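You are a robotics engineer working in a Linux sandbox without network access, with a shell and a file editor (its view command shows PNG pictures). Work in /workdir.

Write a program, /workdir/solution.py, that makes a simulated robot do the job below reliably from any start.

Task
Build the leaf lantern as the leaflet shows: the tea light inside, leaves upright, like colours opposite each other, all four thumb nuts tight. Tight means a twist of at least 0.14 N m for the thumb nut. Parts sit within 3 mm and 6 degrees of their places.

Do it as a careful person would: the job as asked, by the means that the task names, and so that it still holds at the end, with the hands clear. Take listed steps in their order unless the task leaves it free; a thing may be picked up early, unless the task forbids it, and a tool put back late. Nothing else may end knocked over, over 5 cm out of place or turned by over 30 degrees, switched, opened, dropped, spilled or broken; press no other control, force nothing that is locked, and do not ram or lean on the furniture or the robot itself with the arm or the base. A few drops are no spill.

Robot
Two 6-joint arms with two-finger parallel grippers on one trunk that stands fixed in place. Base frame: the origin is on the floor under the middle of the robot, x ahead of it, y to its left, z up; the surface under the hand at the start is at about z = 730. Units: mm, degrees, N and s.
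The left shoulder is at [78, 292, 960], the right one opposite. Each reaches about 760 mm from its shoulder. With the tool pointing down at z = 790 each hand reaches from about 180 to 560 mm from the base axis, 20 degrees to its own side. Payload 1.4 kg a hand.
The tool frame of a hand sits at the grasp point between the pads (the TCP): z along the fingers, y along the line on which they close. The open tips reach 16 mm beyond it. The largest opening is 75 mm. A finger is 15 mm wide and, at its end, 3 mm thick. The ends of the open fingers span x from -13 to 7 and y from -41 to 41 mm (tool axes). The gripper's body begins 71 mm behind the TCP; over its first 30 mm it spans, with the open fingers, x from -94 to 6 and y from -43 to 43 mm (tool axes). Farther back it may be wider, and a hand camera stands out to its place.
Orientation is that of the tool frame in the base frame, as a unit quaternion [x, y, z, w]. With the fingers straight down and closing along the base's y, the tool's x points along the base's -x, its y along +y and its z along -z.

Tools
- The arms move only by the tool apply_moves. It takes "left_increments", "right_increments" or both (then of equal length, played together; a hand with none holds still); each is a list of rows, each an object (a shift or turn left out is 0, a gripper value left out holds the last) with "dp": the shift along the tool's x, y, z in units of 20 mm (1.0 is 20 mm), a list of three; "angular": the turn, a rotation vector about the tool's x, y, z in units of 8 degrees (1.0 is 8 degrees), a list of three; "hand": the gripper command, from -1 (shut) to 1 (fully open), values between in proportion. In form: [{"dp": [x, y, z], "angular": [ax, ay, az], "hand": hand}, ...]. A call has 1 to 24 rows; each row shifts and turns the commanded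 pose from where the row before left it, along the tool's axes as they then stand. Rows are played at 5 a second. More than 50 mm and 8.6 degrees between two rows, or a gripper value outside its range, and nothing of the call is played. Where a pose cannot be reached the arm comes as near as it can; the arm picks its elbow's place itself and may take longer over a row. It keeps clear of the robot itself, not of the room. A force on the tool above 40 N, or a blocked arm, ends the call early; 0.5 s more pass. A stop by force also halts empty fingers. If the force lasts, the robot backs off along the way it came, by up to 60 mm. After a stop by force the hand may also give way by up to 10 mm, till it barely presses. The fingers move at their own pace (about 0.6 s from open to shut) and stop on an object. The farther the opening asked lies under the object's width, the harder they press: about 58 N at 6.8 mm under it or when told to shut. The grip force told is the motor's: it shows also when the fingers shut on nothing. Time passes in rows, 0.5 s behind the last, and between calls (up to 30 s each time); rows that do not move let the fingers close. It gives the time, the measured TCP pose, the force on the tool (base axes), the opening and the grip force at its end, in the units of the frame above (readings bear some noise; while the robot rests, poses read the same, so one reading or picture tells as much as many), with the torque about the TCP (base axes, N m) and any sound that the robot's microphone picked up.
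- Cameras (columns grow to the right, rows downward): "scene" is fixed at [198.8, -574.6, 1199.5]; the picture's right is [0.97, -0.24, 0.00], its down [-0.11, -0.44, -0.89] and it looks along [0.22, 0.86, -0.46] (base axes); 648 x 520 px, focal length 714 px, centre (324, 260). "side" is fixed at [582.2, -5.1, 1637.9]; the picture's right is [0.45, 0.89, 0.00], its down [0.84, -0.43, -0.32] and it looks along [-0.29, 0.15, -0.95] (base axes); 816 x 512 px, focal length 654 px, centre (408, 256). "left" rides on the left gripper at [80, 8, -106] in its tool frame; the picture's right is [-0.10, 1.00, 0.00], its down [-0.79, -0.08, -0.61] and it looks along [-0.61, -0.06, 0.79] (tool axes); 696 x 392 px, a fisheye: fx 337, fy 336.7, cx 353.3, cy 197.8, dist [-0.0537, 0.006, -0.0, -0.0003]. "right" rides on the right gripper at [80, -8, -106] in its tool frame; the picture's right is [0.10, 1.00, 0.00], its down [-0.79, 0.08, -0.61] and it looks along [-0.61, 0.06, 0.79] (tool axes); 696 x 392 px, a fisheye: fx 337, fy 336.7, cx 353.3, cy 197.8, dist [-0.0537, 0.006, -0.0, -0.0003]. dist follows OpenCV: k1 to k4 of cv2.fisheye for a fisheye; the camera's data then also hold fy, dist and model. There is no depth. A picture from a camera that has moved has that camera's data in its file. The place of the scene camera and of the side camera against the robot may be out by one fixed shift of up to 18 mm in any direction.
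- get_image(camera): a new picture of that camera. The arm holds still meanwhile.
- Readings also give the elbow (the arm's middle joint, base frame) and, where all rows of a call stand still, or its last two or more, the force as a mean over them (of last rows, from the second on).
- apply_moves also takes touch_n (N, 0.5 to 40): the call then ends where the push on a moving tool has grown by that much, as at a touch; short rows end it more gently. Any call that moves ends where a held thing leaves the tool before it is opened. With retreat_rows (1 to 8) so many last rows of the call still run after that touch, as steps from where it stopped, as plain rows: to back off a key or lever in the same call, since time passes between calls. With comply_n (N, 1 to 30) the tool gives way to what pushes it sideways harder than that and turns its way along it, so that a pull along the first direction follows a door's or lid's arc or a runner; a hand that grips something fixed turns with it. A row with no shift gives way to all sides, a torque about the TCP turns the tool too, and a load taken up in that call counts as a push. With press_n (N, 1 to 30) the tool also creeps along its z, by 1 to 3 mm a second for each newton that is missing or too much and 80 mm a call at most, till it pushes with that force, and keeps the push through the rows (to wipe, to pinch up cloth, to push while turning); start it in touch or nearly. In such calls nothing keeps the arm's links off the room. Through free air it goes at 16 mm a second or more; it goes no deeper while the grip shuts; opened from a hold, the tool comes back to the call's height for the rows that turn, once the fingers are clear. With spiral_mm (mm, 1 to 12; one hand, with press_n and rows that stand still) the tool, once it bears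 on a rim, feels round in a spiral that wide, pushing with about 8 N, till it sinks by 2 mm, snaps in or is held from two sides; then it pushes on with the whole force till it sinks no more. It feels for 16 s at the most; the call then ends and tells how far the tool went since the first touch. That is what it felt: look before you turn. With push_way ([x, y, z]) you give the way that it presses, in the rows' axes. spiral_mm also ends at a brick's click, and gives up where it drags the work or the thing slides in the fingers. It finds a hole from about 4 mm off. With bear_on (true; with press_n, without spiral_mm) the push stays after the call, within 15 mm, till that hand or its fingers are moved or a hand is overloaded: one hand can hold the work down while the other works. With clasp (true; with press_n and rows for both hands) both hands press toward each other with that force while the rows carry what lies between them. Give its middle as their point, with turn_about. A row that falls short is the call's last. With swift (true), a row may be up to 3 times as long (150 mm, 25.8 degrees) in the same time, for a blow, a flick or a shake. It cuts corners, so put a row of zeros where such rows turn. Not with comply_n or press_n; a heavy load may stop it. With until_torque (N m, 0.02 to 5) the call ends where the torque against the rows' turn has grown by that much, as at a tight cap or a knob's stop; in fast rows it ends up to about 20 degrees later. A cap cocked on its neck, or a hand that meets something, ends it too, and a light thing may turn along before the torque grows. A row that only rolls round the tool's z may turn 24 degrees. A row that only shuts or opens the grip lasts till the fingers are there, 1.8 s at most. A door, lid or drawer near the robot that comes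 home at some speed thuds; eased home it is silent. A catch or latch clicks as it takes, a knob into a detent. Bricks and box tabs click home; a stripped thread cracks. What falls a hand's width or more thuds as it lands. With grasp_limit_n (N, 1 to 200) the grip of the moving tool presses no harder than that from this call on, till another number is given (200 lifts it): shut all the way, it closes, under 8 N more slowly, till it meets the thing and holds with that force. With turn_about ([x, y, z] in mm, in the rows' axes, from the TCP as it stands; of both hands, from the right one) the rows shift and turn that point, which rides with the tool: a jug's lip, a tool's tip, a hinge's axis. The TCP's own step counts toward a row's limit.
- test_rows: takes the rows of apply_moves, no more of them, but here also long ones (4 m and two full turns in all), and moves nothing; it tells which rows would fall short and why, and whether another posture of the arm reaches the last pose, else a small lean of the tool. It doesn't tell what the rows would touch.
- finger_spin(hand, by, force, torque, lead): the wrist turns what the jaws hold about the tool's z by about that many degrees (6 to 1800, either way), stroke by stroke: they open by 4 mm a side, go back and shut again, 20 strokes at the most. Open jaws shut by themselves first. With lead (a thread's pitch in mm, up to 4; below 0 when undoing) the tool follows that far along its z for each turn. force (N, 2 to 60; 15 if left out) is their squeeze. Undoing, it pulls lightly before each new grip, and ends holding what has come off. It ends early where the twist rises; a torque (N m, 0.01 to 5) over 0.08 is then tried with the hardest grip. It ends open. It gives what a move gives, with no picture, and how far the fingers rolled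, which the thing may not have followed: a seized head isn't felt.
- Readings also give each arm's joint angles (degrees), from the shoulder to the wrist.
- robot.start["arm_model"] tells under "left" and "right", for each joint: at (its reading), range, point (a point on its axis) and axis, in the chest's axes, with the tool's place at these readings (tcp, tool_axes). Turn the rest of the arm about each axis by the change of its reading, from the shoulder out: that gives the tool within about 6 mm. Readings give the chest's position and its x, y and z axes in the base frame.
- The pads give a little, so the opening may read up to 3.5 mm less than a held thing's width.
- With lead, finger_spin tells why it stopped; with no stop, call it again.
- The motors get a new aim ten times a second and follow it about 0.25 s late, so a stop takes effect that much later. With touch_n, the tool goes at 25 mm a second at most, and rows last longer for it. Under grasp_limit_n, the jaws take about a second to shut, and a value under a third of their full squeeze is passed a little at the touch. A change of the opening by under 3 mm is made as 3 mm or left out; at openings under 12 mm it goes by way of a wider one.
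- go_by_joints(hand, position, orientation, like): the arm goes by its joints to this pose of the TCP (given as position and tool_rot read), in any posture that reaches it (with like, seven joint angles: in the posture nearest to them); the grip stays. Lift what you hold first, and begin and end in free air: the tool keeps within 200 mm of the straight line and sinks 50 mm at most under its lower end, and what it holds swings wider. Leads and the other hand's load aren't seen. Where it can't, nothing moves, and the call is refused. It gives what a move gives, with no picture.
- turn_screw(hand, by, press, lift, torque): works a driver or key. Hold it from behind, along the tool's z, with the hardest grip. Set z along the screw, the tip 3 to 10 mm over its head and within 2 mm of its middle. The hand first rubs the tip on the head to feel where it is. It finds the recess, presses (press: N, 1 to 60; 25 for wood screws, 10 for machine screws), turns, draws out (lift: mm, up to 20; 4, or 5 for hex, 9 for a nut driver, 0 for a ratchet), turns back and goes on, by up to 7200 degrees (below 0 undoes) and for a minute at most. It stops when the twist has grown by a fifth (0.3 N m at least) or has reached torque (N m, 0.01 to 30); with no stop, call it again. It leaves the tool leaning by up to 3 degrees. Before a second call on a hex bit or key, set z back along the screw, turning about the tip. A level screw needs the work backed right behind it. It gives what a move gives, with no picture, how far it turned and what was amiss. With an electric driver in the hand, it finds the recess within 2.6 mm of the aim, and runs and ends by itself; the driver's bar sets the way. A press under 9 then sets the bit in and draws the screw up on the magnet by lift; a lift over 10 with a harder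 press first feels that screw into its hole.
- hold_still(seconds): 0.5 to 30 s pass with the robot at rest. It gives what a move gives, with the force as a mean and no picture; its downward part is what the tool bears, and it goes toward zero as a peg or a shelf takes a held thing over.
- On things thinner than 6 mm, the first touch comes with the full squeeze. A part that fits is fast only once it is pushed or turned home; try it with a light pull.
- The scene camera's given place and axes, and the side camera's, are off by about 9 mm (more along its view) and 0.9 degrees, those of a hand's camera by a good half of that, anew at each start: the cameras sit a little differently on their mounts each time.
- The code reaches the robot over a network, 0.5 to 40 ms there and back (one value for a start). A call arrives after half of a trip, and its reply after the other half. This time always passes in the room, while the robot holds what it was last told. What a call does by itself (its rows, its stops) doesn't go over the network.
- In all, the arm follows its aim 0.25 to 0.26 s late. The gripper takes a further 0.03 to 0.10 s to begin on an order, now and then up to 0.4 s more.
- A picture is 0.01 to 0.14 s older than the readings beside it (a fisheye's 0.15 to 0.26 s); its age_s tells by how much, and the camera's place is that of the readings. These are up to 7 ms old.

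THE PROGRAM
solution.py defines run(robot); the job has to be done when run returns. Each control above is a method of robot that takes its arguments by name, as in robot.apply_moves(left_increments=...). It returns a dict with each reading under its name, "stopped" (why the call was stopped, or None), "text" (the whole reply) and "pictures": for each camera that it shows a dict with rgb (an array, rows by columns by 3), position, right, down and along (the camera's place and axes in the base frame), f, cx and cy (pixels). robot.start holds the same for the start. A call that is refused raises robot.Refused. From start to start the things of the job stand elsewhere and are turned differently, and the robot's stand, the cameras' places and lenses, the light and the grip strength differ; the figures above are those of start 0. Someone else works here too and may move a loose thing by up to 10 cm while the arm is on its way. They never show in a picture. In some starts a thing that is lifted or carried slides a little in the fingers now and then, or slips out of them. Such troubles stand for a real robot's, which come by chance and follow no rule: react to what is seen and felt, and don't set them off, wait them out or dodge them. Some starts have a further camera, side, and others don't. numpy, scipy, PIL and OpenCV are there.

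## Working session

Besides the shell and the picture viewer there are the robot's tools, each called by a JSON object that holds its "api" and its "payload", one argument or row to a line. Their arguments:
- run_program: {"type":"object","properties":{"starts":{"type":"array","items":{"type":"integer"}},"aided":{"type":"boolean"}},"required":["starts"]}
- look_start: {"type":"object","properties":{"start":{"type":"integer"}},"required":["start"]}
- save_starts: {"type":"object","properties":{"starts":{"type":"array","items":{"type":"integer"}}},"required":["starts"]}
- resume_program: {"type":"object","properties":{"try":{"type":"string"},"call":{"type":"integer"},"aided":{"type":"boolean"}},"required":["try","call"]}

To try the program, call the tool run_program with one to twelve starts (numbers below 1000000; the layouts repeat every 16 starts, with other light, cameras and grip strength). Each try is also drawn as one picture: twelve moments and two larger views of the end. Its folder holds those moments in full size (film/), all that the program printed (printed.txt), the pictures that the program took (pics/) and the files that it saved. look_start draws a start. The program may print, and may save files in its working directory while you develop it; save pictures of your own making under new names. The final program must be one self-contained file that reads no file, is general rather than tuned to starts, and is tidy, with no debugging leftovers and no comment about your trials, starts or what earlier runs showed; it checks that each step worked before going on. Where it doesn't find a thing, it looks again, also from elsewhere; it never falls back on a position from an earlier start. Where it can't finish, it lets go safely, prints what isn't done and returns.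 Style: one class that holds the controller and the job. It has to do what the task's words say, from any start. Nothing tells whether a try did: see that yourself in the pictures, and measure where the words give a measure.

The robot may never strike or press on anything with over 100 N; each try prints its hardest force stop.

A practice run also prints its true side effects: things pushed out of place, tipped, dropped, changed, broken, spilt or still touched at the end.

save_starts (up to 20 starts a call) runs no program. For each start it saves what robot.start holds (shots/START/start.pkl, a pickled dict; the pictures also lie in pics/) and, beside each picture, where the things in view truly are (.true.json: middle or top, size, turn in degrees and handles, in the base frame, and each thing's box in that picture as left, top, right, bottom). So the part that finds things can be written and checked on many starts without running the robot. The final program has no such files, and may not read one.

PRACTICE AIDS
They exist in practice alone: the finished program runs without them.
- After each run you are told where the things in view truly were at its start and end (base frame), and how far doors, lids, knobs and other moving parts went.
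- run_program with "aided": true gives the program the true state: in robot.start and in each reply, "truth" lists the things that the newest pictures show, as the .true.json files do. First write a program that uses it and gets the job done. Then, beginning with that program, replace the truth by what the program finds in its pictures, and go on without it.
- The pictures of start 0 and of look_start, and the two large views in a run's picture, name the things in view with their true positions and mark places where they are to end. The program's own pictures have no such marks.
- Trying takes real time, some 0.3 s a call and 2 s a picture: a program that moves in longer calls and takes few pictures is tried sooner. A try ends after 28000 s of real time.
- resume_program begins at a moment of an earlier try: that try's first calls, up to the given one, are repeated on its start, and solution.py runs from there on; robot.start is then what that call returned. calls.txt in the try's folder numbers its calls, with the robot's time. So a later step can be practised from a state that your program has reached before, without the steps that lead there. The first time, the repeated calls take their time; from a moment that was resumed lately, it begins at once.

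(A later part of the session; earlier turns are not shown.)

```bash
cd /workdir; cat src/a_geometry.py src/b1_kit.py src/b2_arm.py
```

```text
"""Builds the leaf lantern with two arms, guided by the cameras on the hands.

All poses are 4 x 4 matrices in mm. The frame of the job is the robot's base frame with the
work board fixed in it; every look fits the outlines of the known parts to the pictures, which
gives the true pose of the hands and of the parts, whatever the arms' own readings say.
"""
from functools import lru_cache
from types import SimpleNamespace

import cv2
import numpy as np
from scipy.linalg import block_diag
from scipy.spatial import ConvexHull, cKDTree
from scipy.spatial.transform import Rotation

HANDS = ("left", "right")
OTHER = {"left": "right", "right": "left"}
SIDE = {"left": 1, "right": -1}
X, Y, Z = np.eye(3)


# ---------------------------------------------------------------------------- poses

def turn(vector):
    """Rotation matrix of a rotation vector in degrees."""
    return cv2.Rodrigues(np.radians(np.asarray(vector, float)))[0]


def turn_of(matrix):
    """Rotation vector, in degrees, of a rotation matrix or a pose."""
    return Rotation.from_matrix(matrix[:3, :3]).as_rotvec(degrees=True)


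def pose(position=(0, 0, 0), rotation=np.eye(3)):
    result = np.eye(4)
    result[:3, :3], result[:3, 3] = rotation, position
    return result


def upright(position, yaw=0.0):
    return pose(position, turn(Z * yaw))


def pointing(position, yaw=0.0, tilt=0.0, roll=0.0):
    """Tool pose: fingers down, tilted toward the heading yaw and rolled about that heading."""
    return pose(position, turn(Z * yaw) @ turn(X * roll) @ turn(-Y * tilt) @ np.diag([-1.0, 1, -1]))


def inverse(frame):
    return pose(-frame[:3, :3].T @ frame[:3, 3], frame[:3, :3].T)


def place(frame, points):
    return np.asarray(points, float) @ frame[:3, :3].T + frame[:3, 3]


def shifted(frame, shift):
    return pose(frame[:3, 3] + shift, frame[:3, :3])


def nudged(frame, twist):
    """The frame shifted and turned along its own axes."""
    return frame @ pose(twist[:3], turn(twist[3:]))


def twist_between(start, end):
    step = inverse(start) @ end
    return np.r_[step[:3, 3], turn_of(step)]


def between(start, end, share):
    return nudged(start, share * twist_between(start, end))


def carried_spread(frame, doubt):
    """Covariance of a pose whose doubt is given along and about the axes of a frame fixed in it."""
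    rotation, lever = frame[:3, :3], np.cross(frame[:3, 3], np.radians(frame[:3, :3].T)).T
    effect = np.block([[rotation, lever], [np.zeros((3, 3)), rotation]])
    return effect @ np.diag(np.square(doubt)) @ effect.T


def yaw_of(frame):
    return np.degrees(np.arctan2(frame[1, 0], frame[0, 0]))


def lean_of(frame):
    return np.degrees(np.arccos(np.clip(frame[2, 2], -1, 1)))


def wrap(angle, period=360.0):
    return (angle + period / 2) % period - period / 2


def length(vectors):
    return np.linalg.norm(vectors, axis=-1)


def unit(vectors):
    return vectors / (length(vectors)[..., None] + 1e-12)


def circle(count):
    angles = (np.arange(count) + 0.5) * 2 * np.pi / count
    return np.stack([np.cos(angles), np.sin(angles), 0 * angles], 1)


# ---------------------------------------------------------------------------- lenses

def project(lens, points):
    """Pixels of points given in a camera's frame."""
    x, y, z = np.moveaxis(points, -1, 0)
    if lens.get("model") != "fisheye":
        z = np.maximum(z, 1e-6)
        return np.stack([lens["f"] * x / z + lens["cx"], lens["f"] * y / z + lens["cy"]], -1)
    radius = np.hypot(x, y) + 1e-9
    angle = np.minimum(np.arctan2(radius, z), 1.6)
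    scale = angle * np.polyval([*lens["dist"][::-1], 1], angle ** 2) / radius
    return np.stack([lens["f"] * scale * x + lens["cx"], lens["fy"] * scale * y + lens["cy"]], -1)


def camera_pose(picture):
    axes = np.array([picture["right"], picture["down"], picture["along"]]).T
    return pose(picture["position"], Rotation.from_matrix(axes).as_matrix())


# ---------------------------------------------------------------------------- shapes
# A shape is a list of pieces. An edge sample is a row of point, tangent and the normals of the
# two faces that meet there; a barrel is a round wall, whose outline depends on the viewpoint; a
# solid is a convex lump that hides what lies behind it.

def edge(start, end, face, other_face, step=3.0):
    start, end = np.array(start, float), np.array(end, float)
    count = max(1, int(length(end - start) / step))
    points = start + (np.arange(count)[:, None] + 1) / (count + 1) * (end - start)
    return [("edge", np.hstack([points, np.tile(np.r_[unit(end - start), face, other_face], (count, 1))]))]


def rim(corners, height, facing=1, step=3.0):
    """Edges of a level polygon: anticlockwise round a lump, clockwise round a hollow."""
    pieces = []
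    for a, b in zip(corners, np.roll(corners, -1, 0)):
        a, b = np.r_[a, height], np.r_[b, height]
        pieces += edge(a, b, unit(np.cross(b - a, Z)), facing * Z, step)
    return pieces


def rectangle(half_x, half_y, x=0.0, y=0.0):
    return np.array([[-1, -1], [1, -1], [1, 1], [-1, 1]]) * [half_x, half_y] + [x, y]


def uprights(corners, low, high, step=3.0):
    pieces = []
    for before, here, after in zip(np.roll(corners, 1, 0), corners, np.roll(corners, -1, 0)):
        faces = [unit(np.cross(np.r_[side, 0], Z)) for side in (here - before, after - here)]
        pieces += edge(np.r_[here, low], np.r_[here, high], *faces, step)
    return pieces


def solid(points):
    points = np.array(points, float)
    planes = np.unique(ConvexHull(points).equations.round(6), axis=0)
    middle = (points.min(0) + points.max(0)) / 2
    return [("solid", SimpleNamespace(points=points, planes=planes, middle=middle, radius=length(points - middle).max()))]


def lump(corners, low, high):
    return solid([[*corner, z] for corner in corners for z in (low, high)])


def block(corners, low, high, step=3.0):
    return rim(corners, high, 1, step) + rim(corners, low, -1, step) + uprights(corners, low, high, step) + lump(corners, low, high)


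def ring(radius, height, facing=1, outward=1, x=0.0, y=0.0, step=2.0):
    out = circle(max(8, int(2 * np.pi * radius / step)))
    return [("edge", np.hstack([radius * out + [x, y, height], np.cross(Z, out), outward * out, 0 * out + facing * Z]))]


def barrel(radius, low, high, x=0.0, y=0.0, step=3.0):
    count = max(2, int((high - low) / step))
    heights = low + (high - low) * (np.arange(count) + 1) / (count + 1)
    return [("barrel", np.array([[x, y, z, radius] for z in heights]))] + lump(radius * circle(12)[:, :2] + [x, y], low, high)


def drum(radius, low, high, step=2.0):
    return ring(radius, high, 1, step=step) + ring(radius, low, -1, step=step) + barrel(radius, low, high, step=step)


def shape(pieces, dark=False):
    def of(kind):
        return [piece for name, piece in pieces if name == kind]
    return SimpleNamespace(edges=np.vstack(of("edge") + [np.zeros((0, 12))]), barrels=np.vstack(of("barrel") + [np.zeros((0, 4))]),
                           solids=of("solid"), dark=dark)


def outline(form, eye):
    """Points, tangents and outward directions (zero on a crease) of the edges that face the eye."""
    points, tangents, one, two = np.split(form.edges, 4, 1)
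    sight = unit(eye - points)
    first, second = (sight * one).sum(1), (sight * two).sum(1)
    seen = np.maximum(first, second) > 0.03
    outward = (one + two) * (np.minimum(first, second) < 0)[:, None]
    axis, radius = form.barrels[:, :3], form.barrels[:, 3:]
    toward = (eye - axis) * [1, 1, 0]
    cosine = np.minimum(radius / (length(toward)[:, None] + 1e-9), 1)
    walls = [unit(toward) * cosine + side * np.cross(Z, unit(toward)) * np.sqrt(1 - cosine ** 2) for side in (1, -1)]
    return (np.vstack([points[seen], *(axis + radius * wall for wall in walls)]),
            np.vstack([tangents[seen], np.tile(Z, (2 * len(axis), 1))]), np.vstack([outward[seen], *walls]))


def hidden(form, eye, points, margin):
    """Which points the shape, grown by the margin, hides from the eye (all in its own frame)."""
    result = np.zeros(len(points), bool)
    rays = points - eye
    squares = (rays ** 2).sum(1)
    for body in form.solids:
        share = np.clip(rays @ (body.middle - eye) / squares, 0, 1)
        near = np.nonzero(length(eye + share[:, None] * rays - body.middle) < body.radius + 2 * abs(margin))[0]
        if len(near):
            slope = rays[near] @ body.planes[:, :3].T
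            slope[np.abs(slope) < 1e-9] = 1e-9
            crossing = (margin - body.planes @ np.r_[eye, 1]) / slope
            enter = np.where(slope < 0, crossing, 0).max(1)
            result[near] |= enter < np.minimum(np.where(slope > 0, crossing, 1).min(1), 1)
    return result


# ---------------------------------------------------------------------------- the kit
# Each part has its origin in the middle of its foot. The board's is in the middle of its top.

BOARD_TOP = 739.0                           # about; in the robot's frame
MAT = np.array([55.0, 0.0, 1.0])            # middle of the mat's top on the board
BASE_TOP, SEAT, ROD_TIP = 15.0, 11.0, 126.0  # heights on the base: its top, its hollows, the rods' tips
CORNERS = rectangle(50, 50)                 # the rods
POST_HEIGHT, PANE_HEIGHT, ROOF_PLATE, ROOF_HEIGHT, NUT_HEIGHT = 100.0, 98.0, 5.0, 21.0, 14.0


def board_shape():
    return shape(rim(rectangle(95, 95, *MAT[:2]), MAT[2], step=4) + rim(rectangle(175, 360), 0, step=12))


def room_shape():
    """The racks, and the leaflet that leans back behind the board."""
    pieces = lump(rectangle(20, 106, -50, 232), 0, 10)
    for y in (-265, -205):
        pieces += lump(rectangle(86, 8, 62, y), 0, 22)
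    for step in range(8):
        pieces += lump(rectangle(60, 190, 255 + 16 * step), 0, 40 * step + 20)
    return shape(pieces)


def base_shape():
    pieces = block(rectangle(66, 66), 0, BASE_TOP)
    for x, y in CORNERS:
        pieces += barrel(3, BASE_TOP, ROD_TIP - 2, x, y, step=4)
    return shape(pieces, dark=True)


def post_shape():
    quarter = np.array([[-10, -10], [-2.2, -10], [-2.2, -6], [2.2, -6], [2.2, -10]])
    section = np.vstack([quarter @ turn(Z * angle)[:2, :2].T for angle in (0, 90, 180, 270)])
    square = rectangle(10, 10)
    return shape(rim(section, POST_HEIGHT, 1, 2) + rim(section, 0, -1, 2) + uprights(square, 0, POST_HEIGHT)
                 + lump(square, 0, POST_HEIGHT), dark=True)


def pane_shape():
    return shape(block(rectangle(43, 1.5), 0, PANE_HEIGHT), dark=True)


def roof_shape():
    pieces = block(rectangle(66, 66), 0, ROOF_PLATE) + ring(23, ROOF_HEIGHT) + barrel(23, ROOF_PLATE, ROOF_HEIGHT)
    return shape(pieces, dark=True)


def nut_shape():
    return shape(drum(11, 0, NUT_HEIGHT) + ring(2.7, NUT_HEIGHT, outward=-1))


def light_shape():
    return shape(drum(18.5, 0, 18))


def dome_shape():
    return shape(ring(29, 10) + drum(6, 25, 37))


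def gripper_shape(opening):
    """The outlines of the fingers as the hand's own camera sees them, and the bulk of the hand."""
    pieces = []
    for side in (-1, 1):
        def at(x, y, z):
            return np.array([x, side * (opening / 2 + y), z])
        tip, knuckle, root = at(7, 2.89, 16), at(7.1, 7.65, -11.7), at(7.05, 21.95, -46.1)
        pieces += edge(tip, knuckle, X, side * Y, 1.5) + edge(knuckle, root, X, side * Y, 1.5)
        pieces += edge(at(-19, 0.15, -1), at(-48, 2.05, -33), -side * Y, -X + Z, 1.5)
        pieces += edge(at(7, 1.3, 16), at(7, 2.5, 16), X, Z)
        pieces += solid([tip, knuckle, at(7, 0, 16), at(-8, 0, 16), at(-8, 3, 16), at(7, 0, -11.7), at(-29, 1, -11.7), at(-29, 6, -11.7)])
        pieces += solid([knuckle, at(7, 0, -11.7), at(-29, 1, -11.7), at(-29, 6, -11.7), at(7, 25, -53), at(7, 25, -71),
                         at(7, 3, -71), at(-85, 4, -71), at(-85, 25, -71)])
    pieces += lump(rectangle(50, 44, -44), -101, -68) + lump(36 * circle(8)[:, :2] + [-44, 0], -260, -101)
    pieces += lump(rectangle(38, 12, 30), -132, -108)
    return shape(pieces, dark=True)


def skin(form, spacing=6.0):
    """Points that cover the solids of a shape."""
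    points = []
    for body in form.solids:
        for a, b, c in body.points[ConvexHull(body.points).simplices]:
            count = int(max(length(b - a), length(c - a), length(c - b)) / spacing) + 1
            shares = np.array([(i, j) for i in range(count + 1) for j in range(count + 1 - i)]) / count
            points.append(a + shares @ [b - a, c - a])
    points = np.vstack(points)
    return points[np.unique((points / (0.6 * spacing)).round(), axis=0, return_index=True)[1]]


@lru_cache(maxsize=None)
def gripper_skin(opening):
    return skin(shape([("solid", body) for body in gripper_shape(opening).solids] + lump(rectangle(17, 24, 82), -126, -90)))


# ---------------------------------------------------------------------------- the arms

SHOULDER = np.array([60.1, 300.0, 959.9])
SHOULDER_OFFSET, UPPER_ARM, FOREARM, WRIST_LINK, ELBOW_BEND = 20.0, 264.0, 252.2, 74.0, 13.76
WRIST = np.array([-44.0, 0.0, -166.3])      # in the tool frame
JOINT_LOW, JOINT_HIGH = np.array([-140, -85, 5, -85, 8, -108]), np.array([140, 112, 170, 86, 172, 108])


def joints_of(hand, tool):
    """Joint angles for a tool pose in the robot's frame, and about how many mm it is from a limit."""
    wrist = place(tool, WRIST) - SHOULDER * [1, SIDE[hand], 1]
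    heading = np.degrees(np.arctan2(wrist[1], wrist[0]))
    axes = turn(-Z * heading) @ tool[:3, :3]
    pitch = np.arctan2(-axes[2, 2], axes[0, 2])
    out = np.hypot(*wrist[:2]) - SHOULDER_OFFSET - WRIST_LINK * np.cos(pitch)
    up = wrist[2] + WRIST_LINK * np.sin(pitch)
    span = np.hypot(out, up)
    elbow = np.arccos(np.clip((span ** 2 - UPPER_ARM ** 2 - FOREARM ** 2) / (2 * UPPER_ARM * FOREARM), -1, 1))
    lift = np.arctan2(out, up) - np.arctan2(FOREARM * np.sin(elbow), UPPER_ARM + FOREARM * np.cos(elbow))
    back = -np.array([np.sin(pitch), 0, np.cos(pitch)]) @ axes
    lift, elbow, pitch, swing, roll = np.degrees([lift, elbow, pitch, np.arcsin(axes[1, 2]), np.arctan2(-back[1], back[0])])
    elbow += ELBOW_BEND
    angles = np.array([heading, lift, elbow, pitch + 90 - lift - elbow, 90 - swing, roll])
    return angles, min(UPPER_ARM + FOREARM - span, 4 * np.minimum(angles - JOINT_LOW, JOINT_HIGH - angles).min())


def tool_of(hand, angles):
    """Tool pose in the robot's frame for these joint angles."""
    heading, lift, elbow, bend, swing, roll = angles
    slopes = np.radians([lift, lift + elbow - ELBOW_BEND, lift + elbow + bend])
    links = np.array([UPPER_ARM, FOREARM, WRIST_LINK])
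    wrist = turn(Z * heading) @ [SHOULDER_OFFSET + links @ np.sin(slopes), 0, links @ np.cos(slopes)]
    axes = turn(Z * heading) @ turn(Y * (lift + elbow + bend)) @ turn(X * (swing - 90)) @ turn(Z * roll)
    return pose(SHOULDER * [1, SIDE[hand], 1] + wrist - axes @ WRIST, axes)
```

```bash
cd /workdir; cat src/c_class.py src/d_vision.py
```

```text
# An arm is off by: fixed offsets of its joints, their play and sag at the present posture, the
# place of the robot against the board, and the place of the fingers on the wrist.
ARM_DOUBT = np.array([0.3, 0.5, 0.5, 2.5, 2.0, 3.0, 0.12, 0.04, 0.07, 0.13, 0.13, 0.1,
                      25, 25, 4, 0.5, 0.7, 4, 0.8, 0.8, 0.8, 0.2, 0.2, 0.2])
PLAY_RANGE = np.array([0.5, 25, 25, 25, 25, 25])     # joint travel over which the play is forgotten
LOOK_DOUBT = np.array([0.2, 0.2, 0.2, 0.04, 0.04, 0.04])
PAD = np.array([0.0, 0.0, 7.0])                      # middle of the pads in the tool frame
IN_GRIP = np.array([0.6, 0.3, 0.6, 0.4, 1.5, 0.6])   # how a thing can move between the pads
FLAT = np.array([1.0, 1.0, 0.02, 0.01, 0.01, 1.0])  # how a thing that lies flat can move


class LanternBuilder:
    """The controller of both arms, and the job."""

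    class Trouble(Exception):
        """A step did not work."""

    def __init__(self, robot):
        self.robot, self.reply = robot, robot.start
        self.parts, self.arms = {}, {}
        for hand in HANDS:
            reading = self.reading(hand)
            self.arms[hand] = SimpleNamespace(
                aim=reading, angles=joints_of(hand, reading)[0], opening=None, offsets=np.zeros(6), play=np.zeros(6),
                stand=np.eye(4), tool=np.eye(4), spread=np.diag(ARM_DOUBT ** 2), mount=None)
            self.add(hand, None, reading)
        self.note(robot.start)

    # ------------------------------------------------------------------------ where the hands truly are

    def reading(self, hand):
        return pose(self.reply[hand + "_position"], Rotation.from_quat(self.reply[hand + "_tool_rot"]).as_matrix())

    def width(self, hand):
        return self.reply[hand + "_grip_width"]

    def true_pose(self, hand, reading, change=np.zeros(24)):
        """Where the tool is, over the board, when it reads like this."""
        arm = self.arms[hand]
        angles = joints_of(hand, reading)[0]
        bent = inverse(tool_of(hand, angles)) @ tool_of(hand, angles + arm.offsets + arm.play + change[:6] + change[6:12])
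        return nudged(np.eye(4), change[12:18]) @ arm.stand @ reading @ bent @ nudged(arm.tool, change[18:])

    def reading_for(self, hand, goal):
        reading = inverse(self.arms[hand].stand) @ goal
        for _ in range(3):
            reading = reading @ inverse(self.true_pose(hand, reading)) @ goal
        return reading

    def sensitivity(self, hand):
        reading = self.reading(hand)
        here = self.true_pose(hand, reading)
        return np.array([twist_between(here, self.true_pose(hand, reading, 0.01 * change)) for change in np.eye(24)]).T / 0.01

    def expected(self, hand):
        effect = self.sensitivity(hand)
        return self.true_pose(hand, self.reading(hand)), effect @ self.arms[hand].spread @ effect.T + np.diag(LOOK_DOUBT ** 2)

    def learn(self, hand, mean, spread):
        """Kalman update of the arm's errors with the pose that a look has given the hand."""
        arm, seen = self.arms[hand], self.parts[hand]
        gain = arm.spread @ self.sensitivity(hand).T @ np.linalg.inv(spread)
        change = gain @ twist_between(mean, seen.local)
        arm.spread = arm.spread - gain @ (spread - seen.spread) @ gain.T
        arm.offsets, arm.play = arm.offsets + change[:6], arm.play + change[6:12]
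        arm.stand, arm.tool = nudged(np.eye(4), change[12:18]) @ arm.stand, nudged(arm.tool, change[18:])

    def note(self, reply):
        """Takes in the readings of a reply."""
        self.reply = reply
        for hand, arm in self.arms.items():
            angles = joints_of(hand, self.reading(hand))[0]
            kept = np.ones(24)
            kept[6:12] = np.exp(-np.maximum(np.abs(angles - arm.angles) - 0.05, 0) / PLAY_RANGE)
            arm.angles, arm.play = angles, arm.play * kept[6:12]
            arm.spread = arm.spread * np.outer(kept, kept) + np.diag((1 - kept ** 2) * ARM_DOUBT ** 2)
            self.parts[hand].local = self.true_pose(hand, self.reading(hand))
            if arm.opening is None or abs(arm.opening - self.width(hand)) > 0.4:
                arm.opening = self.width(hand)
                self.parts[hand].form = gripper_shape(arm.opening)

    # ------------------------------------------------------------------------ moving

    def run_rows(self, hand, aims, opening=None, rest=1, pace=35.0, **options):
        """Leads the commanded pose through these poses. Returns why the arm was stopped, if it was."""
        arm = self.arms[hand]
        steps, last = [], arm.aim
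        for aim in aims:
            twist = twist_between(last, aim)
            count = int(max(length(twist[:3]) / pace, length(twist[3:]) / 8)) + 1
            steps += [between(last, aim, (k + 1) / count) for k in range(count)]
            last = aim
        steps += [last] * rest
        while steps:
            batch, steps = steps[:24], steps[24:]
            twists = [twist_between(a, b) for a, b in zip([arm.aim] + batch, batch)]
            rows = [{"dp": (twist[:3] / 20).round(6).tolist(), "angular": (twist[3:] / 8).round(6).tolist()} for twist in twists]
            if opening is not None:
                rows[0]["hand"] = float(np.clip(opening / 37.5 - 1, -1, 1))
            self.note(self.robot.apply_moves(**{hand + "_increments": rows}, **options))
            arm.aim = batch[-1]
            if self.reply["stopped"] or length(twist_between(arm.aim, self.reading(hand))[:3]) > 7:
                arm.aim = self.reading(hand)
                return self.reply["stopped"] or "fell short"
        return None

    def go(self, hand, goal, **options):
        return self.run_rows(hand, [self.reading_for(hand, goal)], **options)

    def set_opening(self, hand, opening, **options):
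        return self.run_rows(hand, [], opening, **options)

    def correct(self, hand, goal, gain=1.0, **options):
        """A short move from where the hand truly is, which keeps the lead of the command over the tool."""
        here = self.where(hand)
        step = inverse(self.reading_for(hand, here)) @ self.reading_for(hand, between(here, goal, gain))
        return self.run_rows(hand, [self.arms[hand].aim @ step], **options)

    # ------------------------------------------------------------------------ keeping clear

    def held_by(self, hand):
        return [name for name in self.parts if name != hand and hand in self.chain(name)]

    def skyline(self, margin, without=()):
        """Height of what stands around, grown sideways by the margin, as a function of points."""
        heights = np.zeros((401, 651), np.float32)
        for name, part in self.parts.items():
            if not set(self.chain(name)) & {*HANDS, *without}:
                for body in part.form.solids:
                    points = place(self.where(name), body.points)
                    layer = np.zeros_like(heights)
                    cv2.fillConvexPoly(layer, cv2.convexHull((8 * points[:, 1::-1] + [5200, 3200]).astype(np.int32)), points[:, 2].max(), shift=4)
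                    np.maximum(heights, layer, out=heights)
        size = 2 * round(margin / 2) + 1
        heights = cv2.dilate(heights, cv2.getStructuringElement(cv2.MORPH_ELLIPSE, (size, size)))

        def height(points):
            cells = np.clip((points[:, :2] / 2).round().astype(int) + [200, 325], 0, [400, 650])
            return heights[cells[:, 0], cells[:, 1]]
        return height

    def bulk(self, hand, opening=None):
        """Points all over the hand and its load, in the tool frame."""
        loads = [place(inverse(self.where(hand)) @ self.where(name), skin(self.parts[name].form)) for name in self.held_by(hand)]
        return np.vstack([gripper_skin(2 * round((self.width(hand) if opening is None else opening) / 2)), *loads])

    @staticmethod
    def headroom(bulk, goals, skyline):
        return min((points[:, 2] - skyline(points)).min() for points in (place(goal, bulk) for goal in goals))

    def reach(self, hand, goals):
        """About how many mm the hardest of these poses lies within the arm's reach."""
        return min(joints_of(hand, self.reading_for(hand, goal))[1] for goal in goals)

    def travel(self, hand, goal, opening=None):
        """Takes the hand from one pose in free air to another, on an arc over whatever is in between."""
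        aim = self.reading_for(hand, goal)
        start, end = joints_of(hand, self.arms[hand].aim)[0], joints_of(hand, aim)[0]
        bulk, skyline = self.bulk(hand, max(opening or 0, self.width(hand))), self.skyline(8)
        wanted = min(15, self.headroom(bulk, [self.where(hand), goal], skyline) - 1)
        shares = np.linspace(0, 1, 41)[1:, None]
        best = None
        for rise, ramp, draw in [(0, 1, 0)] + [(rise, ramp, draw) for rise in (6, 12, 20, 30) for ramp in (0.4, 0.15) for draw in (0, 0.7)]:
            arch = np.minimum(np.minimum(shares, 1 - shares) / ramp, 1)
            onward = shares if rise == 0 else np.clip((shares - 0.3 * ramp) / (1 - 0.6 * ramp), 0, 1)
            path = start + onward * (end - start) + arch * rise * np.array([0, -1, draw * 0.5, draw * 0.5, 0, 0])
            path = [tool_of(hand, angles) for angles in np.clip(path, JOINT_LOW, JOINT_HIGH)]
            room = self.headroom(bulk, [self.true_pose(hand, step) for step in path], skyline)
            if best is None or room > best[0] + 0.5:
                best = (room, path)
            if room >= wanted:
                break
        if best[0] < min(wanted, 0):
            raise self.Trouble("no free way for the " + hand + " hand")
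        aims, last = [], self.arms[hand].aim
        for step, following in zip(best[1], best[1][1:]):
            twist = twist_between(last, following)
            if length(twist[:3]) > 30 or length(twist[3:]) > 7.5:
                aims.append(step)
                last = step
        return self.run_rows(hand, aims + [aim], opening)

    # ------------------------------------------------------------------------ seeing

    def add(self, name, form, local, parent=None, slack=None):
        self.parts[name] = SimpleNamespace(form=form, local=local, parent=parent, rest=None, slack=slack, spread=np.zeros((6, 6)),
                                           support=0.0, marks=0.0)

    def chain(self, name):
        while name:
            yield name
            name = self.parts[name].parent

    def where(self, name):
        frame = np.eye(4)
        for link in self.chain(name):
            frame = self.parts[link].local @ frame
        return frame

    def attach(self, name, parent):
        """From now on the part moves with that parent."""
        part = self.parts[name]
        part.local, part.parent = inverse(self.where(parent)) @ self.where(name), parent

    def eye(self, view):
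        return self.where(view.hand) @ self.arms[view.hand].mount

    @staticmethod
    def develop(hand, picture):
        rgb = picture["rgb"].astype(np.float32)
        rows, columns = np.indices(rgb.shape[:2])
        inside = np.hypot(columns - picture["cx"], rows - picture["cy"]) < 0.99 * picture["f"]
        inside[:3], inside[-3:], inside[:, :3], inside[:, -3:] = False, False, False, False
        return SimpleNamespace(hand=hand, lens=picture, rgb=rgb, inside=inside)

    def in_sight(self, view, points):
        """Pixels of the points, and which of them the picture shows."""
        eye = self.eye(view)
        pixels = project(view.lens, place(inverse(eye), points))
        height, width = view.inside.shape
        cells = np.clip(pixels.round().astype(int), 0, [width - 1, height - 1])
        shown = view.inside[cells[:, 1], cells[:, 0]]
        for name, part in self.parts.items():
            frame = inverse(self.where(name))
            rest = np.nonzero(shown)[0]
            local, origin = place(frame, points[rest]), place(frame, eye[:3, 3])
            blocked = hidden(part.form, origin, local, -0.4)
            if name in HANDS:
                near = length(local) < 40
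                blocked |= ~near & hidden(part.form, origin, local, 1.5)
            shown[rest[blocked]] = False
        return pixels, shown

    def match(self, view, names, reach):
        """Pairs the samples on the outlines of these parts with edges found within reach pixels."""
        eye = self.eye(view)
        rows, owners = [], []
        for name in names:
            frame, form = self.where(name), self.parts[name].form
            points, tangents, outward = outline(form, place(inverse(frame), eye[:3, 3]))
            rows.append(np.hstack([points, place(frame, points), tangents @ frame[:3, :3].T, outward @ frame[:3, :3].T,
                                   np.full((len(points), 1), float(form.dark))]))
            owners += [name] * len(points)
        rows, owners = np.vstack(rows), np.array(owners)
        pixels, shown = self.in_sight(view, rows[:, 3:6])
        local, points, tangents, outward, dark = np.split(rows[shown], [3, 6, 9, 12], 1)
        pixels, owners, dark = pixels[shown], owners[shown], dark[:, 0] > 0
        if not len(pixels):
            return None
        along, outside = (project(view.lens, place(inverse(eye), points + 0.2 * way)) - pixels for way in (tangents, outward))
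        density = np.minimum(length(along) / 0.2, 1.0)
        along = unit(along)
        across = along[:, ::-1] * [1, -1]
        across[(across * outside).sum(1) < 0] *= -1
        crease = length(outward) == 0

        # A crease close beside another edge would be mistaken for it.
        a, b = cKDTree(pixels).query_pairs(max(3.5, min(reach, 6)), output_type="ndarray").T
        beside = (np.abs((along[a] * along[b]).sum(1)) > 0.9) & (np.abs(((pixels[a] - pixels[b]) * across[a]).sum(1)) > 0.6)
        crowded = np.zeros(len(pixels), bool)
        crowded[a[beside]] = crowded[b[beside]] = True

        steps = np.arange(-reach - 1.25, reach + 1.3, 0.5)
        profile = 0
        for slide in (-0.8, 0, 0.8):
            spots = (pixels[:, None] + steps[:, None] * across[:, None] + slide * along[:, None]).astype(np.float32)
            profile = profile + cv2.remap(view.rgb, spots, None, cv2.INTER_CUBIC, borderMode=cv2.BORDER_REPLICATE) / 3
        light = (np.maximum(profile, 0) / 255) ** 2.2
        change = profile[:, 3:] - profile[:, :-3]
        slope, contrast = length(light[:, 3:] - light[:, :-3]), length(change)[:, 1:-1]
        offsets = (steps[3:] + steps[:-3])[1:-1] / 2
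        peak = (slope[:, 1:-1] >= slope[:, :-2]) & (slope[:, 1:-1] > slope[:, 2:])
        brighter = np.maximum(change[..., 0], change[..., 0] - change[..., 2])[:, 1:-1] > 0
        peak &= np.where((dark & ~crease)[:, None], brighter | (contrast < 15), True)
        peak &= np.where((dark & crease)[:, None], contrast < 60, True)
        score = peak * np.sqrt(contrast) * np.exp(-0.5 * (offsets / reach) ** 2)
        index, best = np.arange(len(pixels)), score.argmax(1)
        low, top, high = (slope[index, best + k] for k in range(3))
        offset = offsets[best] + 0.25 * (low - high) / np.minimum(low - 2 * top + high, -1e-9)
        strength = np.where(score.max(1) > 0, contrast[index, best], 0)
        usable = ~(crease & crowded)
        weight = usable * (strength > 5) * density * np.minimum(strength / 20, 1) ** 2
        return SimpleNamespace(view=view, owners=owners, local=local, across=across, weight=weight, telling=usable * density * ~crease,
                               pixels=pixels + np.clip(offset, -reach - 1, reach + 1)[:, None] * across)

    def misfit(self, marks, free):
        """Distances from the outlines to their edges, in pixels, and how they change with the free poses."""
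        eye = self.eye(marks.view)
        points = np.zeros_like(marks.local)
        links = {}
        for name in set(marks.owners):
            own = marks.owners == name
            points[own] = place(self.where(name), marks.local[own])
            for link in self.chain(name):
                links[link] = links.get(link, 0) + own
        links[marks.view.hand] = links.get(marks.view.hand, 0) - np.ones(len(points))
        pixels = project(marks.view.lens, place(inverse(eye), points + np.vstack([np.zeros(3), 0.01 * np.eye(3)])[:, None]))
        errors = ((pixels - marks.pixels) * marks.across).sum(-1)
        gradient = (errors[1:] - errors[0]).T / 0.01
        jacobian = np.zeros((len(points), len(free), 6))
        for slot, name in enumerate(free):
            if name in links:
                frame = self.where(name)
                pull = gradient @ frame[:3, :3] * links[name][:, None]
                jacobian[:, slot] = np.hstack([pull, np.radians(np.cross(place(inverse(frame), points), pull))])
        return errors[0], jacobian.reshape(len(points), -1)

    def fit(self, views, priors, names, reaches):
        """Moves parts and hands until the outlines of the named parts lie on the edges in the pictures.

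        priors gives, for each one that may move, its likeliest pose and the covariance of that."""
        stiffness = block_diag(*[np.linalg.inv(spread) for _, spread in priors.values()])
        for reach in reaches:
            found = [marks for marks in (self.match(view, names, reach) for view in views) if marks]
            tolerance = max(0.5, reach / 4)
            for _ in range(3):
                normal = stiffness.copy()
                pull = stiffness @ np.concatenate([twist_between(mean, self.parts[name].local) for name, (mean, _) in priors.items()])
                for marks in found:
                    errors, jacobian = self.misfit(marks, priors)
                    weight = marks.weight / (1 + (errors / tolerance) ** 2) ** 1.5 / (1.5 * tolerance) ** 2
                    normal += jacobian.T @ (jacobian * weight[:, None])
                    pull += jacobian.T @ (weight * errors)
                for name, step in zip(priors, np.linalg.solve(normal, -pull).reshape(-1, 6)):
                    self.parts[name].local = nudged(self.parts[name].local, step)
        spread = np.linalg.inv(normal)
        for slot, name in enumerate(priors):
            self.parts[name].spread = spread[6 * slot:6 * slot + 6, 6 * slot:6 * slot + 6]
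        agreed = [(marks, (np.abs(self.misfit(marks, priors)[0]) < 1.0) & (marks.weight > 0)) for marks in found]
        for name in names:
            part = self.parts[name]
            part.marks = sum((marks.telling * (marks.owners == name)).sum() for marks in found)
            part.support = sum((marks.telling * good * (marks.owners == name)).sum() for marks, good in agreed) / max(part.marks, 1e-9)
        return found

    def snap(self, hand):
        return self.develop(hand, self.robot.get_image(camera=hand)["pictures"][hand])

    def study(self, views, names, reaches=(6, 3, 2), slack=None):
        """Fits the hands and the named parts to the views, and teaches the arms' models what that shows."""
        hands = {view.hand for view in views}
        priors = {hand: self.expected(hand) for hand in hands}
        for name in names:
            part = self.parts[name]
            give = (slack or {}).get(name, part.slack)
            held = part.parent in HANDS
            priors[name] = (part.local if part.rest is None else part.rest,
                            carried_spread(inverse(part.local) @ pose(PAD) if held else np.eye(4), give))
        found = self.fit(views, priors, ["board", *names], reaches)
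        if self.parts["board"].support > 0.6:
            for hand in hands:
                self.learn(hand, *priors[hand])
        return found

    def look(self, hands, names, reaches=(6, 3, 2), slack=None):
        views = [self.snap(hand) for hand in hands]
        self.study(views, names, reaches, slack)
        return views
```

```bash
cd /workdir; cat src/e_find.py src/f_survey.py dev/devmix.py dev/xlib.py dev/x3.py dev/off.py dev/rp.py dev/mk.sh; ls runs/008_start14 runs/008_start14/pics | head -60
```

```text
    # ------------------------------------------------------------------------ finding things

    def plan_view(self, view, frame, half_x, half_y, cell):
        """The picture laid onto the level plane of the frame, and where that plane can be seen."""
        xs, ys = np.arange(-half_x, half_x + cell / 2, cell), np.arange(-half_y, half_y + cell / 2, cell)
        grid = np.stack(np.broadcast_arrays(xs[:, None], ys, 0.0), -1)
        pixels = project(view.lens, place(inverse(self.eye(view)) @ frame, grid)).astype(np.float32)
        clear = view.inside.astype(np.uint8)
        for hand in HANDS:
            for body in self.parts[hand].form.solids:
                points = place(inverse(self.eye(view)) @ self.where(hand), body.points)
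                points = (points[:, None, None] + np.linspace(0, 1, 5)[:, None] * (points[:, None] - points[:, None, None])).reshape(-1, 3)
                points = points[points[:, 2] > 0.3 * length(points)]
                if len(points) > 2:
                    cv2.fillConvexPoly(clear, cv2.convexHull(project(view.lens, points).astype(np.int32)), 0)
        seen = cv2.remap(cv2.erode(clear, np.ones((7, 7))), pixels, None, cv2.INTER_NEAREST) > 0
        return SimpleNamespace(rgb=cv2.remap(view.rgb, pixels, None, cv2.INTER_LINEAR), seen=seen, grid=grid, cell=cell, frame=frame)

    @staticmethod
    def materials(plan):
        """Where a plan view shows wood, the green mat, black, white or brass, judged against the wood."""
        red, green, blue = np.moveaxis(2.2 * np.log(plan.rgb + 4), -1, 0)
        tones = np.stack([green, green - red, blue - green], -1)
        warm = plan.seen & (tones[..., 1] < -0.2) & (plan.rgb[..., 0] > 100)
        if warm.sum() < 50:
            warm = np.ones_like(warm)
        level, greener, bluer = np.moveaxis(tones - np.median(tones[warm], 0), -1, 0)
        kinds = {"wood": (level > -0.8) & (np.abs(greener) < 0.25) & (np.abs(bluer) < 0.5),
                 "mat": (level < -0.7) & (greener > 0.22) & (bluer < 0.45),
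                 "black": (level < -1.3) & (greener > 0.15) & (bluer >= 0.45),
                 "white": (level > -0.6) & (greener > 0.2) & (bluer > 0.45),
                 "brass": (bluer < -0.35) & (greener < 0.3)}
        return {kind: (found & plan.seen).astype(np.float32) for kind, found in kinds.items()}

    @staticmethod
    def best_square(plan, layers, yaws):
        """The place and yaw at which square bands (map, from, to) are best filled, and how well."""
        reach = int(1.42 * max(outer for _, _, outer in layers) / plan.cell)
        offsets = np.stack(np.meshgrid(*[np.arange(-reach, reach + 1) * plan.cell] * 2, indexing="ij"), -1)
        best = (-1.0, None)
        for yaw in yaws:
            distance = np.abs(offsets @ turn(Z * yaw)[:2, :2]).max(-1)
            score = 1.0
            for layer, inner, outer in layers:
                band = ((distance >= inner) & (distance < outer)).astype(np.float32)
                filled, seen = (cv2.filter2D(image, -1, band / band.sum(), borderType=cv2.BORDER_CONSTANT)
                                for image in (layer, plan.seen.astype(np.float32)))
                score = score * np.maximum(filled, 0) / (seen + 0.15) * 1.15
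            cell = np.unravel_index(score.argmax(), score.shape)
            if score[cell] > best[0]:
                best = (score[cell], plan.frame @ upright(plan.grid[cell], yaw))
        return best

    def spot_board(self, view):
        """Score and pose of the board, as far as the pose of the view's hand is right."""
        plan = self.plan_view(view, self.arms[view.hand].stand @ upright([450, 0, BOARD_TOP]), 300, 400, 4)
        kinds = self.materials(plan)
        score, middle = self.best_square(plan, [(kinds["mat"] + kinds["black"], 0, 70), (kinds["mat"], 70, 93), (kinds["wood"], 100, 120)],
                                         range(-20, 21, 4))
        return score, middle @ pose(-MAT * [1, 1, 0])

    # ------------------------------------------------------------------------ getting to know the place

    def calibrate_camera(self, hand, views):
        """Finds how the camera sits on the hand from the fingers, the only thing that stays dark in all views."""
        view = self.develop(hand, dict(views[0].lens, rgb=np.max([view.rgb for view in views], 0)))
        self.arms[hand].mount = inverse(self.reading(hand)) @ camera_pose(views[-1].lens)
        parts, self.parts = self.parts, {}
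        self.add(hand, shape([]), np.eye(4))
        self.add("fingers", shape([("edge", parts[hand].form.edges)], dark=True), np.eye(4), hand)
        self.fit([view], {"fingers": (np.eye(4), np.diag(np.square([3.5] * 3 + [0.35] * 3)))}, ["fingers"], (25, 16, 8, 4, 2))
        fingers, self.parts = self.parts["fingers"], parts
        if fingers.support > 0.8:
            self.arms[hand].mount = inverse(fingers.local) @ self.arms[hand].mount
        return fingers.support > 0.8

    def move_origin(self, board):
        """Makes this pose the origin of the job's frame."""
        for hand, arm in self.arms.items():
            arm.stand = inverse(board) @ arm.stand
        self.note(self.reply)

    def lay_out_kit(self):
        self.add("board", board_shape(), np.eye(4))
        self.add("room", room_shape(), np.eye(4))
        self.add("base", base_shape(), pose(MAT), slack=0.7 * FLAT)
        for k in range(4):
            self.add(f"post{k}", post_shape(), pose([-50, 150 + 55 * k, 0]), slack=[0.5, 0.5, 0.05, 0.2, 0.2, 1.5])
            self.add(f"pane{k}", pane_shape(), pose([-5 + 45 * k, -235, 0], turn(-2 * Y) @ turn(90 * Z)), slack=[1.5, 0.7, 0.05, 1.5, 0.05, 0.7])
        for name in self.parts:
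            if name[:4] in ("post", "pane"):
                self.parts[name].rest = self.parts[name].local

    def lock_on(self, view):
        """Fits a view whose pose is still rough. Returns whether the board fits."""
        hand = view.hand
        score, board = self.spot_board(view)
        prior = self.expected(hand)
        names = ["board", "base"]
        best = None
        for start in (inverse(board) @ prior[0], prior[0]):
            self.parts[hand].local = start
            self.fit([view], {hand: prior}, ["board"], (24, 16, 10, 6))
            self.fit([view], {hand: prior}, names, (8, 5, 3, 2))
            if best is None or self.parts["board"].support > best[0]:
                best = (self.parts["board"].support, self.parts[hand].local)
        self.parts[hand].local = best[1]
        if best[0] > 0.7:
            self.study([view], ["base"], (3, 2))
        return best[0] > 0.7


# ======== dev only
import pickle, time, copy
np.set_printoptions(suppress=True,linewidth=220,precision=2)
LOG=open('log.txt','a') if __name__!='off' else None
def log(*a):
    if LOG: print(*a,file=LOG,flush=True)
class Spy:
    def __init__(s,robot): s._r=robot; s.n=0; s.start=robot.start; s.Refused=robot.Refused; s.truth=robot.start.get('truth')
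    def __getattr__(s,k):
        f=getattr(s._r,k)
        def g(**kw):
            r=f(**kw); s.n+=1
            if r.get('truth'): s.truth=r['truth']
            if k!='get_image':
                h='left' if ('left_increments' in kw or kw.get('hand')=='left') else 'right'
                o={a:b for a,b in kw.items() if 'increments' not in a}
                log(f'  #{s.n}',k,h,len(kw.get(h+'_increments',[])),o,'t',r.get('clock'),'w',r.get(h+'_grip_width'),'F',r.get(h+'_force'),'T',r.get(h+'_torque'),(r.get('stopped') or '')[:260],{a:b for a,b in r.items() if a not in s.start and 'mean' not in a and 'allow' not in a and a!='truth' and 'stopped' not in a } or '')
            return r
        return g
class Dev(LanternBuilder):
    def state(s):
        return dict(parts={n:{k:v for k,v in vars(p).items() if k!='form'} for n,p in s.parts.items()},arms=s.arms,reply={k:v for k,v in s.reply.items() if k not in('pictures','text','truth')},
                    rest={k:v for k,v in vars(s).items() if k not in('parts','arms','reply','robot')})
    def restore(s,st):
        forms=dict(boar=board_shape,base=base_shape,post=post_shape,pane=pane_shape,roof=roof_shape,nut=nut_shape,ligh=light_shape,dome=dome_shape)
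        if 'room_shape' in globals(): forms['room']=room_shape
        s.arms=st['arms']; s.reply=st['reply']; s.parts={}; vars(s).update(st['rest'])
        for n,p in st['parts'].items():
            s.parts[n]=SimpleNamespace(**p,form=gripper_shape(s.arms[n].opening) if n in HANDS else forms[n[:4].rstrip('0123')]())
    def keep(s,tag,**kw):
        with open('states.pkl','ab') as f: pickle.dump(dict(tag=tag,n=s.robot.n,state=s.state(),**kw),f)
    def snap(s,hand):
        v=super().snap(hand); v.n=s.robot.n; return v
    def study(s,views,names,reaches=(6,3,2),slack=None):
        if LOG: s.keep('study',views=[(v.hand,v.n,{k:x for k,x in v.lens.items() if k!='rgb'}) for v in views],names=names,reaches=reaches,slack=slack)
        b={n:s.parts[n].local for n in s.parts}
        f=super().study(views,names,reaches,slack)
        log('   look',[(v.hand,v.n) for v in views],'board %.2f'%s.parts['board'].support,*[f'{v.hand} {twist_between(b[v.hand],s.parts[v.hand].local)}' for v in views],
            *['| %s %.2f/%d %s'%(n,s.parts[n].support,s.parts[n].marks,twist_between(b[n],s.parts[n].local)) for n in names if s.parts[n].marks>5])
        return f
    def resume(s,run,n):
        f=open(f'/workdir/runs/{run}/states.pkl','rb')
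        while True:
            d=pickle.load(f)
            if d['tag']=='mark' and d['n']==n: break
        s.restore(d['state']); s.robot.n=n; s.note(s.robot.start)
    def mark(s,t=''):
        s.keep('mark'); log('== MARK',s.robot.n,t); print('mark',s.robot.n,t)

PARK={'left':pointing([270,420,960]),'right':pointing([270,-420,960])}
def survey(s):
    for h in HANDS: s.run_rows(h,[PARK[h]],75)
    for h in HANDS:
        sg=SIDE[h]; shots=[]
        for T in (pointing([310,sg*150,950],-sg*10,12),pointing([340,sg*110,930],-sg*35,20),pointing([350,sg*30,940],sg*5,8)):
            s.run_rows(h,[T]); shots.append((s.reply,s.snap(h)))
        log('cal',s.calibrate_camera(h,[v for _,v in shots]))
        for r,v in shots:
            s.note(r)
            if 'board' not in s.parts:
                sc,B=s.spot_board(v); log('board',sc,B[:3,3],yaw_of(B)); s.move_origin(B); s.lay_out_kit()
            log('lock',s.lock_on(v),s.arms[h].offsets,twist_between(np.eye(4),inverse(s.arms[h].stand)))
        for T in (pointing([20,sg*70,190],-sg*85,15),pointing([-10,sg*20,170],-sg*45,10),pointing([-20,0,190],sg*20,20)):
            if s.reach(h,[T])>5: s.go(h,T); s.look([h],['base'],(10,6,3,2))
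        s.run_rows(h,[PARK[h]])
def from_truth(s):
    tr=s.robot.start['truth']; P=[t['centre'] for t in tr if t['name']=='grooved post']
    o=np.array([P[0][0]+50,min(p[1] for p in P)-150,739]); k=0; s.origin=o
    for t in tr:
        p=np.r_[(t['centre']-o)[:2],0]
        if t['name']=='thumb nut': s.add(f'nut{k}',nut_shape(),upright(p),slack=FLAT*[1,1,1,1,1,.01]); k+=1
        for n,m,f in(('battery tea light','light',light_shape),('lantern dome','dome',dome_shape)):
            if t['name']==n: s.add(m,f(),upright(p),slack=FLAT*[1,1,1,1,1,.01])
        if t['name']=='lantern roof': s.add('roof',roof_shape(),upright(p,t['yaw']),slack=FLAT)
def park(s,h): s.travel(h,s.true_pose(h,PARK[h]))
def grasp_at(height,yaw,tilt,roll=0): return pointing([0,0,height],yaw,tilt,roll)@pose(-PAD)
def pick(s,h,name,grasp,opening,names,hover=50,lift=40,**kw):
    goal=lambda: s.where(name)@grasp
    s.travel(h,shifted(goal(),hover*Z),opening); s.look([h],names)
    s.correct(h,shifted(goal(),20*Z)); s.look([h],names)
    s.correct(h,goal()); s.look([h],names); log('grasp err',twist_between(goal(),s.where(h)))
    if length(twist_between(goal(),s.where(h))[:3])>1.2: s.correct(h,goal())
    s.set_opening(h,0,**kw); p=s.parts[name]; p.rest=None; s.look([h],names); s.attach(name,h); p.slack=IN_GRIP
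    s.go(h,shifted(s.where(h),lift*Z)); s.look([h],names,slack={name:2*IN_GRIP}); log('held',name,s.width(h),twist_between(inverse(grasp),p.local))
def insert(s,h,name,seat,entry,names,hover=15,stages=(),open_to=30,obs=[]):
    p=s.parts[name]
    goal=lambda z: seat()@pose(z*Z)@inverse(p.local)
    err=lambda: twist_between(seat(),s.where(name))
    s.travel(h,goal(entry+hover)); s.look([h],names,slack={name:2*IN_GRIP})
    for attempt in range(4):
        s.correct(h,goal(entry+3)); s.look([h],names)
        for i in range(3):
            for j in range(5):
                e=err()
                if length(e[:2])<.5 and length(e[3:])<.6: break
                s.correct(h,goal(entry+3),.8)
            if j==0: break
            s.look([h],names)
        if obs: log('mono',err()); s.look([h]+obs,names)
        log('ALIGNED',name,err())
        r=s.run_rows(h,[shifted(s.arms[h].aim,-(err()[2]-entry+6)*Z)],pace=3); s.look([h]+obs,names); log('PUSHED',name,err(),s.reply[h+'_force'])
        if err()[2]<entry-3: break
        s.go(h,goal(entry+5))
    for z in stages:
        r=s.correct(h,goal(z),pace=8); s.look([h]+obs,names); log('STAGE',z,err(),s.reply[h+'_force'])
    r=s.correct(h,goal(-2),pace=3); s.look([h]+obs,names); log('SEATED',err(),s.reply[h+'_force'])
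    if open_to:
        s.set_opening(h,open_to); s.attach(name,'base'); p.slack=[.5,.5,.5,.3,.3,1]; s.look([h]+obs,names); log('FREE',name,err())
        s.go(h,shifted(s.where(h),50*Z))
def best(s,h,cands,fn,opening,without=(),margin=3):
    sky=s.skyline(margin,without); bulk=s.bulk(h,opening)
    for c in cands:
        G=fn(*c)
        if s.reach(h,G)>6 and s.headroom(bulk,G,sky)>0: log('choice',c,s.reach(h,G)); return c
    raise Exception('no grasp')
def tall(G,*zs): return [shifted(G,z*Z) for z in zs]
def do_light(s,h):
    seat=lambda y=0: s.where('base')@upright([0,0,SEAT],y)
    y,t,y2=best(s,h,[(y,t,y2) for t in(10,20,0,30) for y2 in(0,-SIDE[h]*90) for y in(0,30,-30,60,-60,90,-90,120,-120)],
        lambda y,t,y2: tall(s.where('light')@grasp_at(14,y,t),0,50)+tall(seat(y2)@grasp_at(14,0,t),0,130),41,['light'],1)
    s.parts['light'].local=s.where('light')@upright([0,0,0],y)
    pick(s,h,'light',grasp_at(14,0,t),55,['light','base'])
    insert(s,h,'light',lambda: seat(y2),4,['light','base'],hover=120,open_to=42)
    s.go(h,shifted(s.where(h),60*Z))
def do_post(s,k,c,h='left'):
    n=f'post{k}'; seat=lambda: s.where('base')@upright([*CORNERS[c],SEAT])
    t,=best(s,h,[(t,) for t in(15,20,25,30,35)],lambda t: tall(s.where(n)@grasp_at(70,0,t),0,50)+tall(seat()@grasp_at(70,0,t),0,ROD_TIP-SEAT+12),32,[n])
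    pick(s,h,n,grasp_at(70,0,t),36,[f'post{j}' for j in range(k,4)],hover=55)
    insert(s,h,n,seat,ROD_TIP-SEAT,[n,'base'],12,(85,50,20,6))
SIDES=[((50,0),90),((0,50),0),((0,-50),0),((-50,0),90)]
def do_pane(s,k,c,h='right',obs=[]):
    n=f'pane{k}'; seat=lambda: s.where('base')@upright([*SIDES[c][0],SEAT],SIDES[c][1])
    t,=best(s,h,[(t,) for t in(15,20,25,10,30,35)],lambda t: tall(s.where(n)@grasp_at(86,0,t),0,35)+tall(seat()@grasp_at(86,0,t),0,118),20,[n])
    pick(s,h,n,grasp_at(86,0,t),24,[f'pane{j}' for j in range(k,4)],hover=40,lift=35)
    insert(s,h,n,seat,100,[n,'base']+[f'post{j}' for j in range(4)],18,(75,40,15,6),open_to=16,obs=obs)

def run(robot):
    s=Dev(Spy(robot)); survey(s); from_truth(s); s.mark('surveyed')
    do_light(s,'left'); s.mark('light')
    for k,c in enumerate((1,2,0,3)): do_post(s,k,c); s.mark('post')
    park(s,'left'); s.mark('posts')
    for k in range(4): do_pane(s,k,k); s.mark('pane')
    park(s,'right'); s.mark('panes')
"""offline harness: builds the class from src and replays logs"""
import sys,pickle,glob,time,os
import numpy as np,cv2
np.set_printoptions(suppress=True,linewidth=200,precision=2)
def load(files,head=''):
    g={}
    src=''
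    for f in files:
        src+=head if f=='HEAD' else open('/workdir/src/'+f).read()
    open('/tmp/built.py','w').write(src)
    exec(compile(src,'/tmp/built.py','exec'),g); return g
def draw(G,s,view,found=None,names=None,k=2,gam=.7):
    im=cv2.resize((255*(view.rgb[:,:,::-1]/255)**gam).astype(np.uint8),None,fx=k,fy=k,interpolation=cv2.INTER_CUBIC)
    def dot(u,c,r=10): cv2.circle(im,tuple(int(a) for a in ((u+.5)*k-.5)*16),r,c,-1,cv2.LINE_AA,4)
    for n in names or []:
        F=s.where(n); P=G['place'](F,G['outline'](s.parts[n].form,G['place'](G['inverse'](F),s.eye(view)[:3,3]))[0])
        px,sh=s.in_sight(view,P)
        for u in px[sh]: dot(u,(0,0,255))
    for m in found or []:
        if m.view is view:
            for u in m.pixels[m.weight>0]: dot(u,(0,255,0),7)
    return im
def grid(ims,n=2):
    ims=list(ims)
    while len(ims)%n: ims.append(ims[0]*0)
    return np.vstack([np.hstack(ims[i:i+n]) for i in range(0,len(ims),n)])
"""replay looks: rp.py RUN OUT n[,zoom[,name]] ..."""
from off import *
import types
def build():
    src=''.join(open(f).read() for f in sorted(glob.glob('/workdir/src/[a-y]*.py')))+open('/workdir/dev/devmix.py').read()
    open('/tmp/built.py','w').write(src); g={'__name__':'off'}; exec(compile(src,'/tmp/built.py','exec'),g); return g
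G=build(); globals().update({k:v for k,v in G.items() if k[0]!='_' and k not in('log',)})
def rundir(run): return sorted(glob.glob(f'/workdir/runs/{run}*'))[-1]
def entries(run):
    f=open(rundir(run)+'/states.pkl','rb')
    while True:
        try: yield pickle.load(f)
        except (EOFError,pickle.UnpicklingError): return
def revive(run,d):
    s=Dev.__new__(Dev); s.restore(d['state']); views=[]
    for h,n,lens in d.get('views',[]):
        fn=glob.glob(f'{rundir(run)}/pics/*{n-d["state"]["rest"].get("n0",0):03d}_{h}.png')
        v=s.develop(h,dict(lens,rgb=cv2.imread(sorted(fn,key=len)[0])[:,:,::-1])); v.n=n; views.append(v)
    return s,views
def crop(s,v,found,names,k,centre=None,size=(700,440),gam=.6):
    im=draw(G,s,v,found,names,k,gam)
    if centre is None: return im
    u=(project(v.lens,place(inverse(s.eye(v)),centre))+.5)*k
    return cv2.getRectSubPix(im,size,(float(u[0]),float(u[1])))
if __name__=='__main__':
    run=sys.argv[1]; ims=[]; E={}
    for d in entries(run):
        for v in d.get('views',[]): E[v[1]]=d
    for a in sys.argv[3:]:
        a=a.split(','); n=min(k for k in E if k>=int(a[0])); d=E[n]; s,views=revive(run,d)
        f=s.study(views,d['names'],d['reaches'],d['slack']); v=[v for v in views if v.n==n][0]
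        k=float(a[1]) if len(a)>1 else 1
        c=place(s.where(a[2]),[0,0,float(a[3]) if len(a)>3 else 10]) if len(a)>2 else None
        im=crop(s,v,f if k>1.5 else None,[] if len(a)>4 else ['board']+d['names'],k,c)
        if c is None: im=cv2.resize(im,(700,440)) if k==1 else im
        cv2.putText(im,str(n),(5,25),0,.8,(0,0,255),2); ims.append(im)
    cv2.imwrite(sys.argv[2],grid(ims,2 if ims[0].shape[1]<800 else 1))
#!/bin/sh
# usage: mk.sh [dev experiment file]   (no argument: clean build)
cd /workdir
if [ -n "$1" ]; then cat $(ls src/[a-y]*.py | sort) dev/devmix.py "$@" > solution.py; else cat $(ls src/*.py | sort) > solution.py; fi
python -m py_compile solution.py
runs/008_start14:
calls.txt
film
film.png
log.txt
pics
printed.txt
solution.py
states.pkl

runs/008_start14/pics:
000_left.json
000_left.png
000_right.json
000_right.png
000_scene.json
000_scene.png
000_side.json
000_side.png
005_left.json
005_left.png
007_left.json
007_left.png
009_left.json
009_left.png
012_left.json
012_left.png
014_left.json
014_left.png
016_left.json
016_left.png
020_right.json
020_right.png
022_right.json
022_right.png
025_right.json
025_right.png
027_right.json
027_right.png
030_right.json
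030_right.png
032_right.json
032_right.png
036_left.json
036_left.png
039_left.json
039_left.png
041_left.json
041_left.png
043_left.json
043_left.png
045_left.json
045_left.png
048_left.json
048_left.png
050_left.json
050_left.png
052_left.json
052_left.png
059_left.json
```

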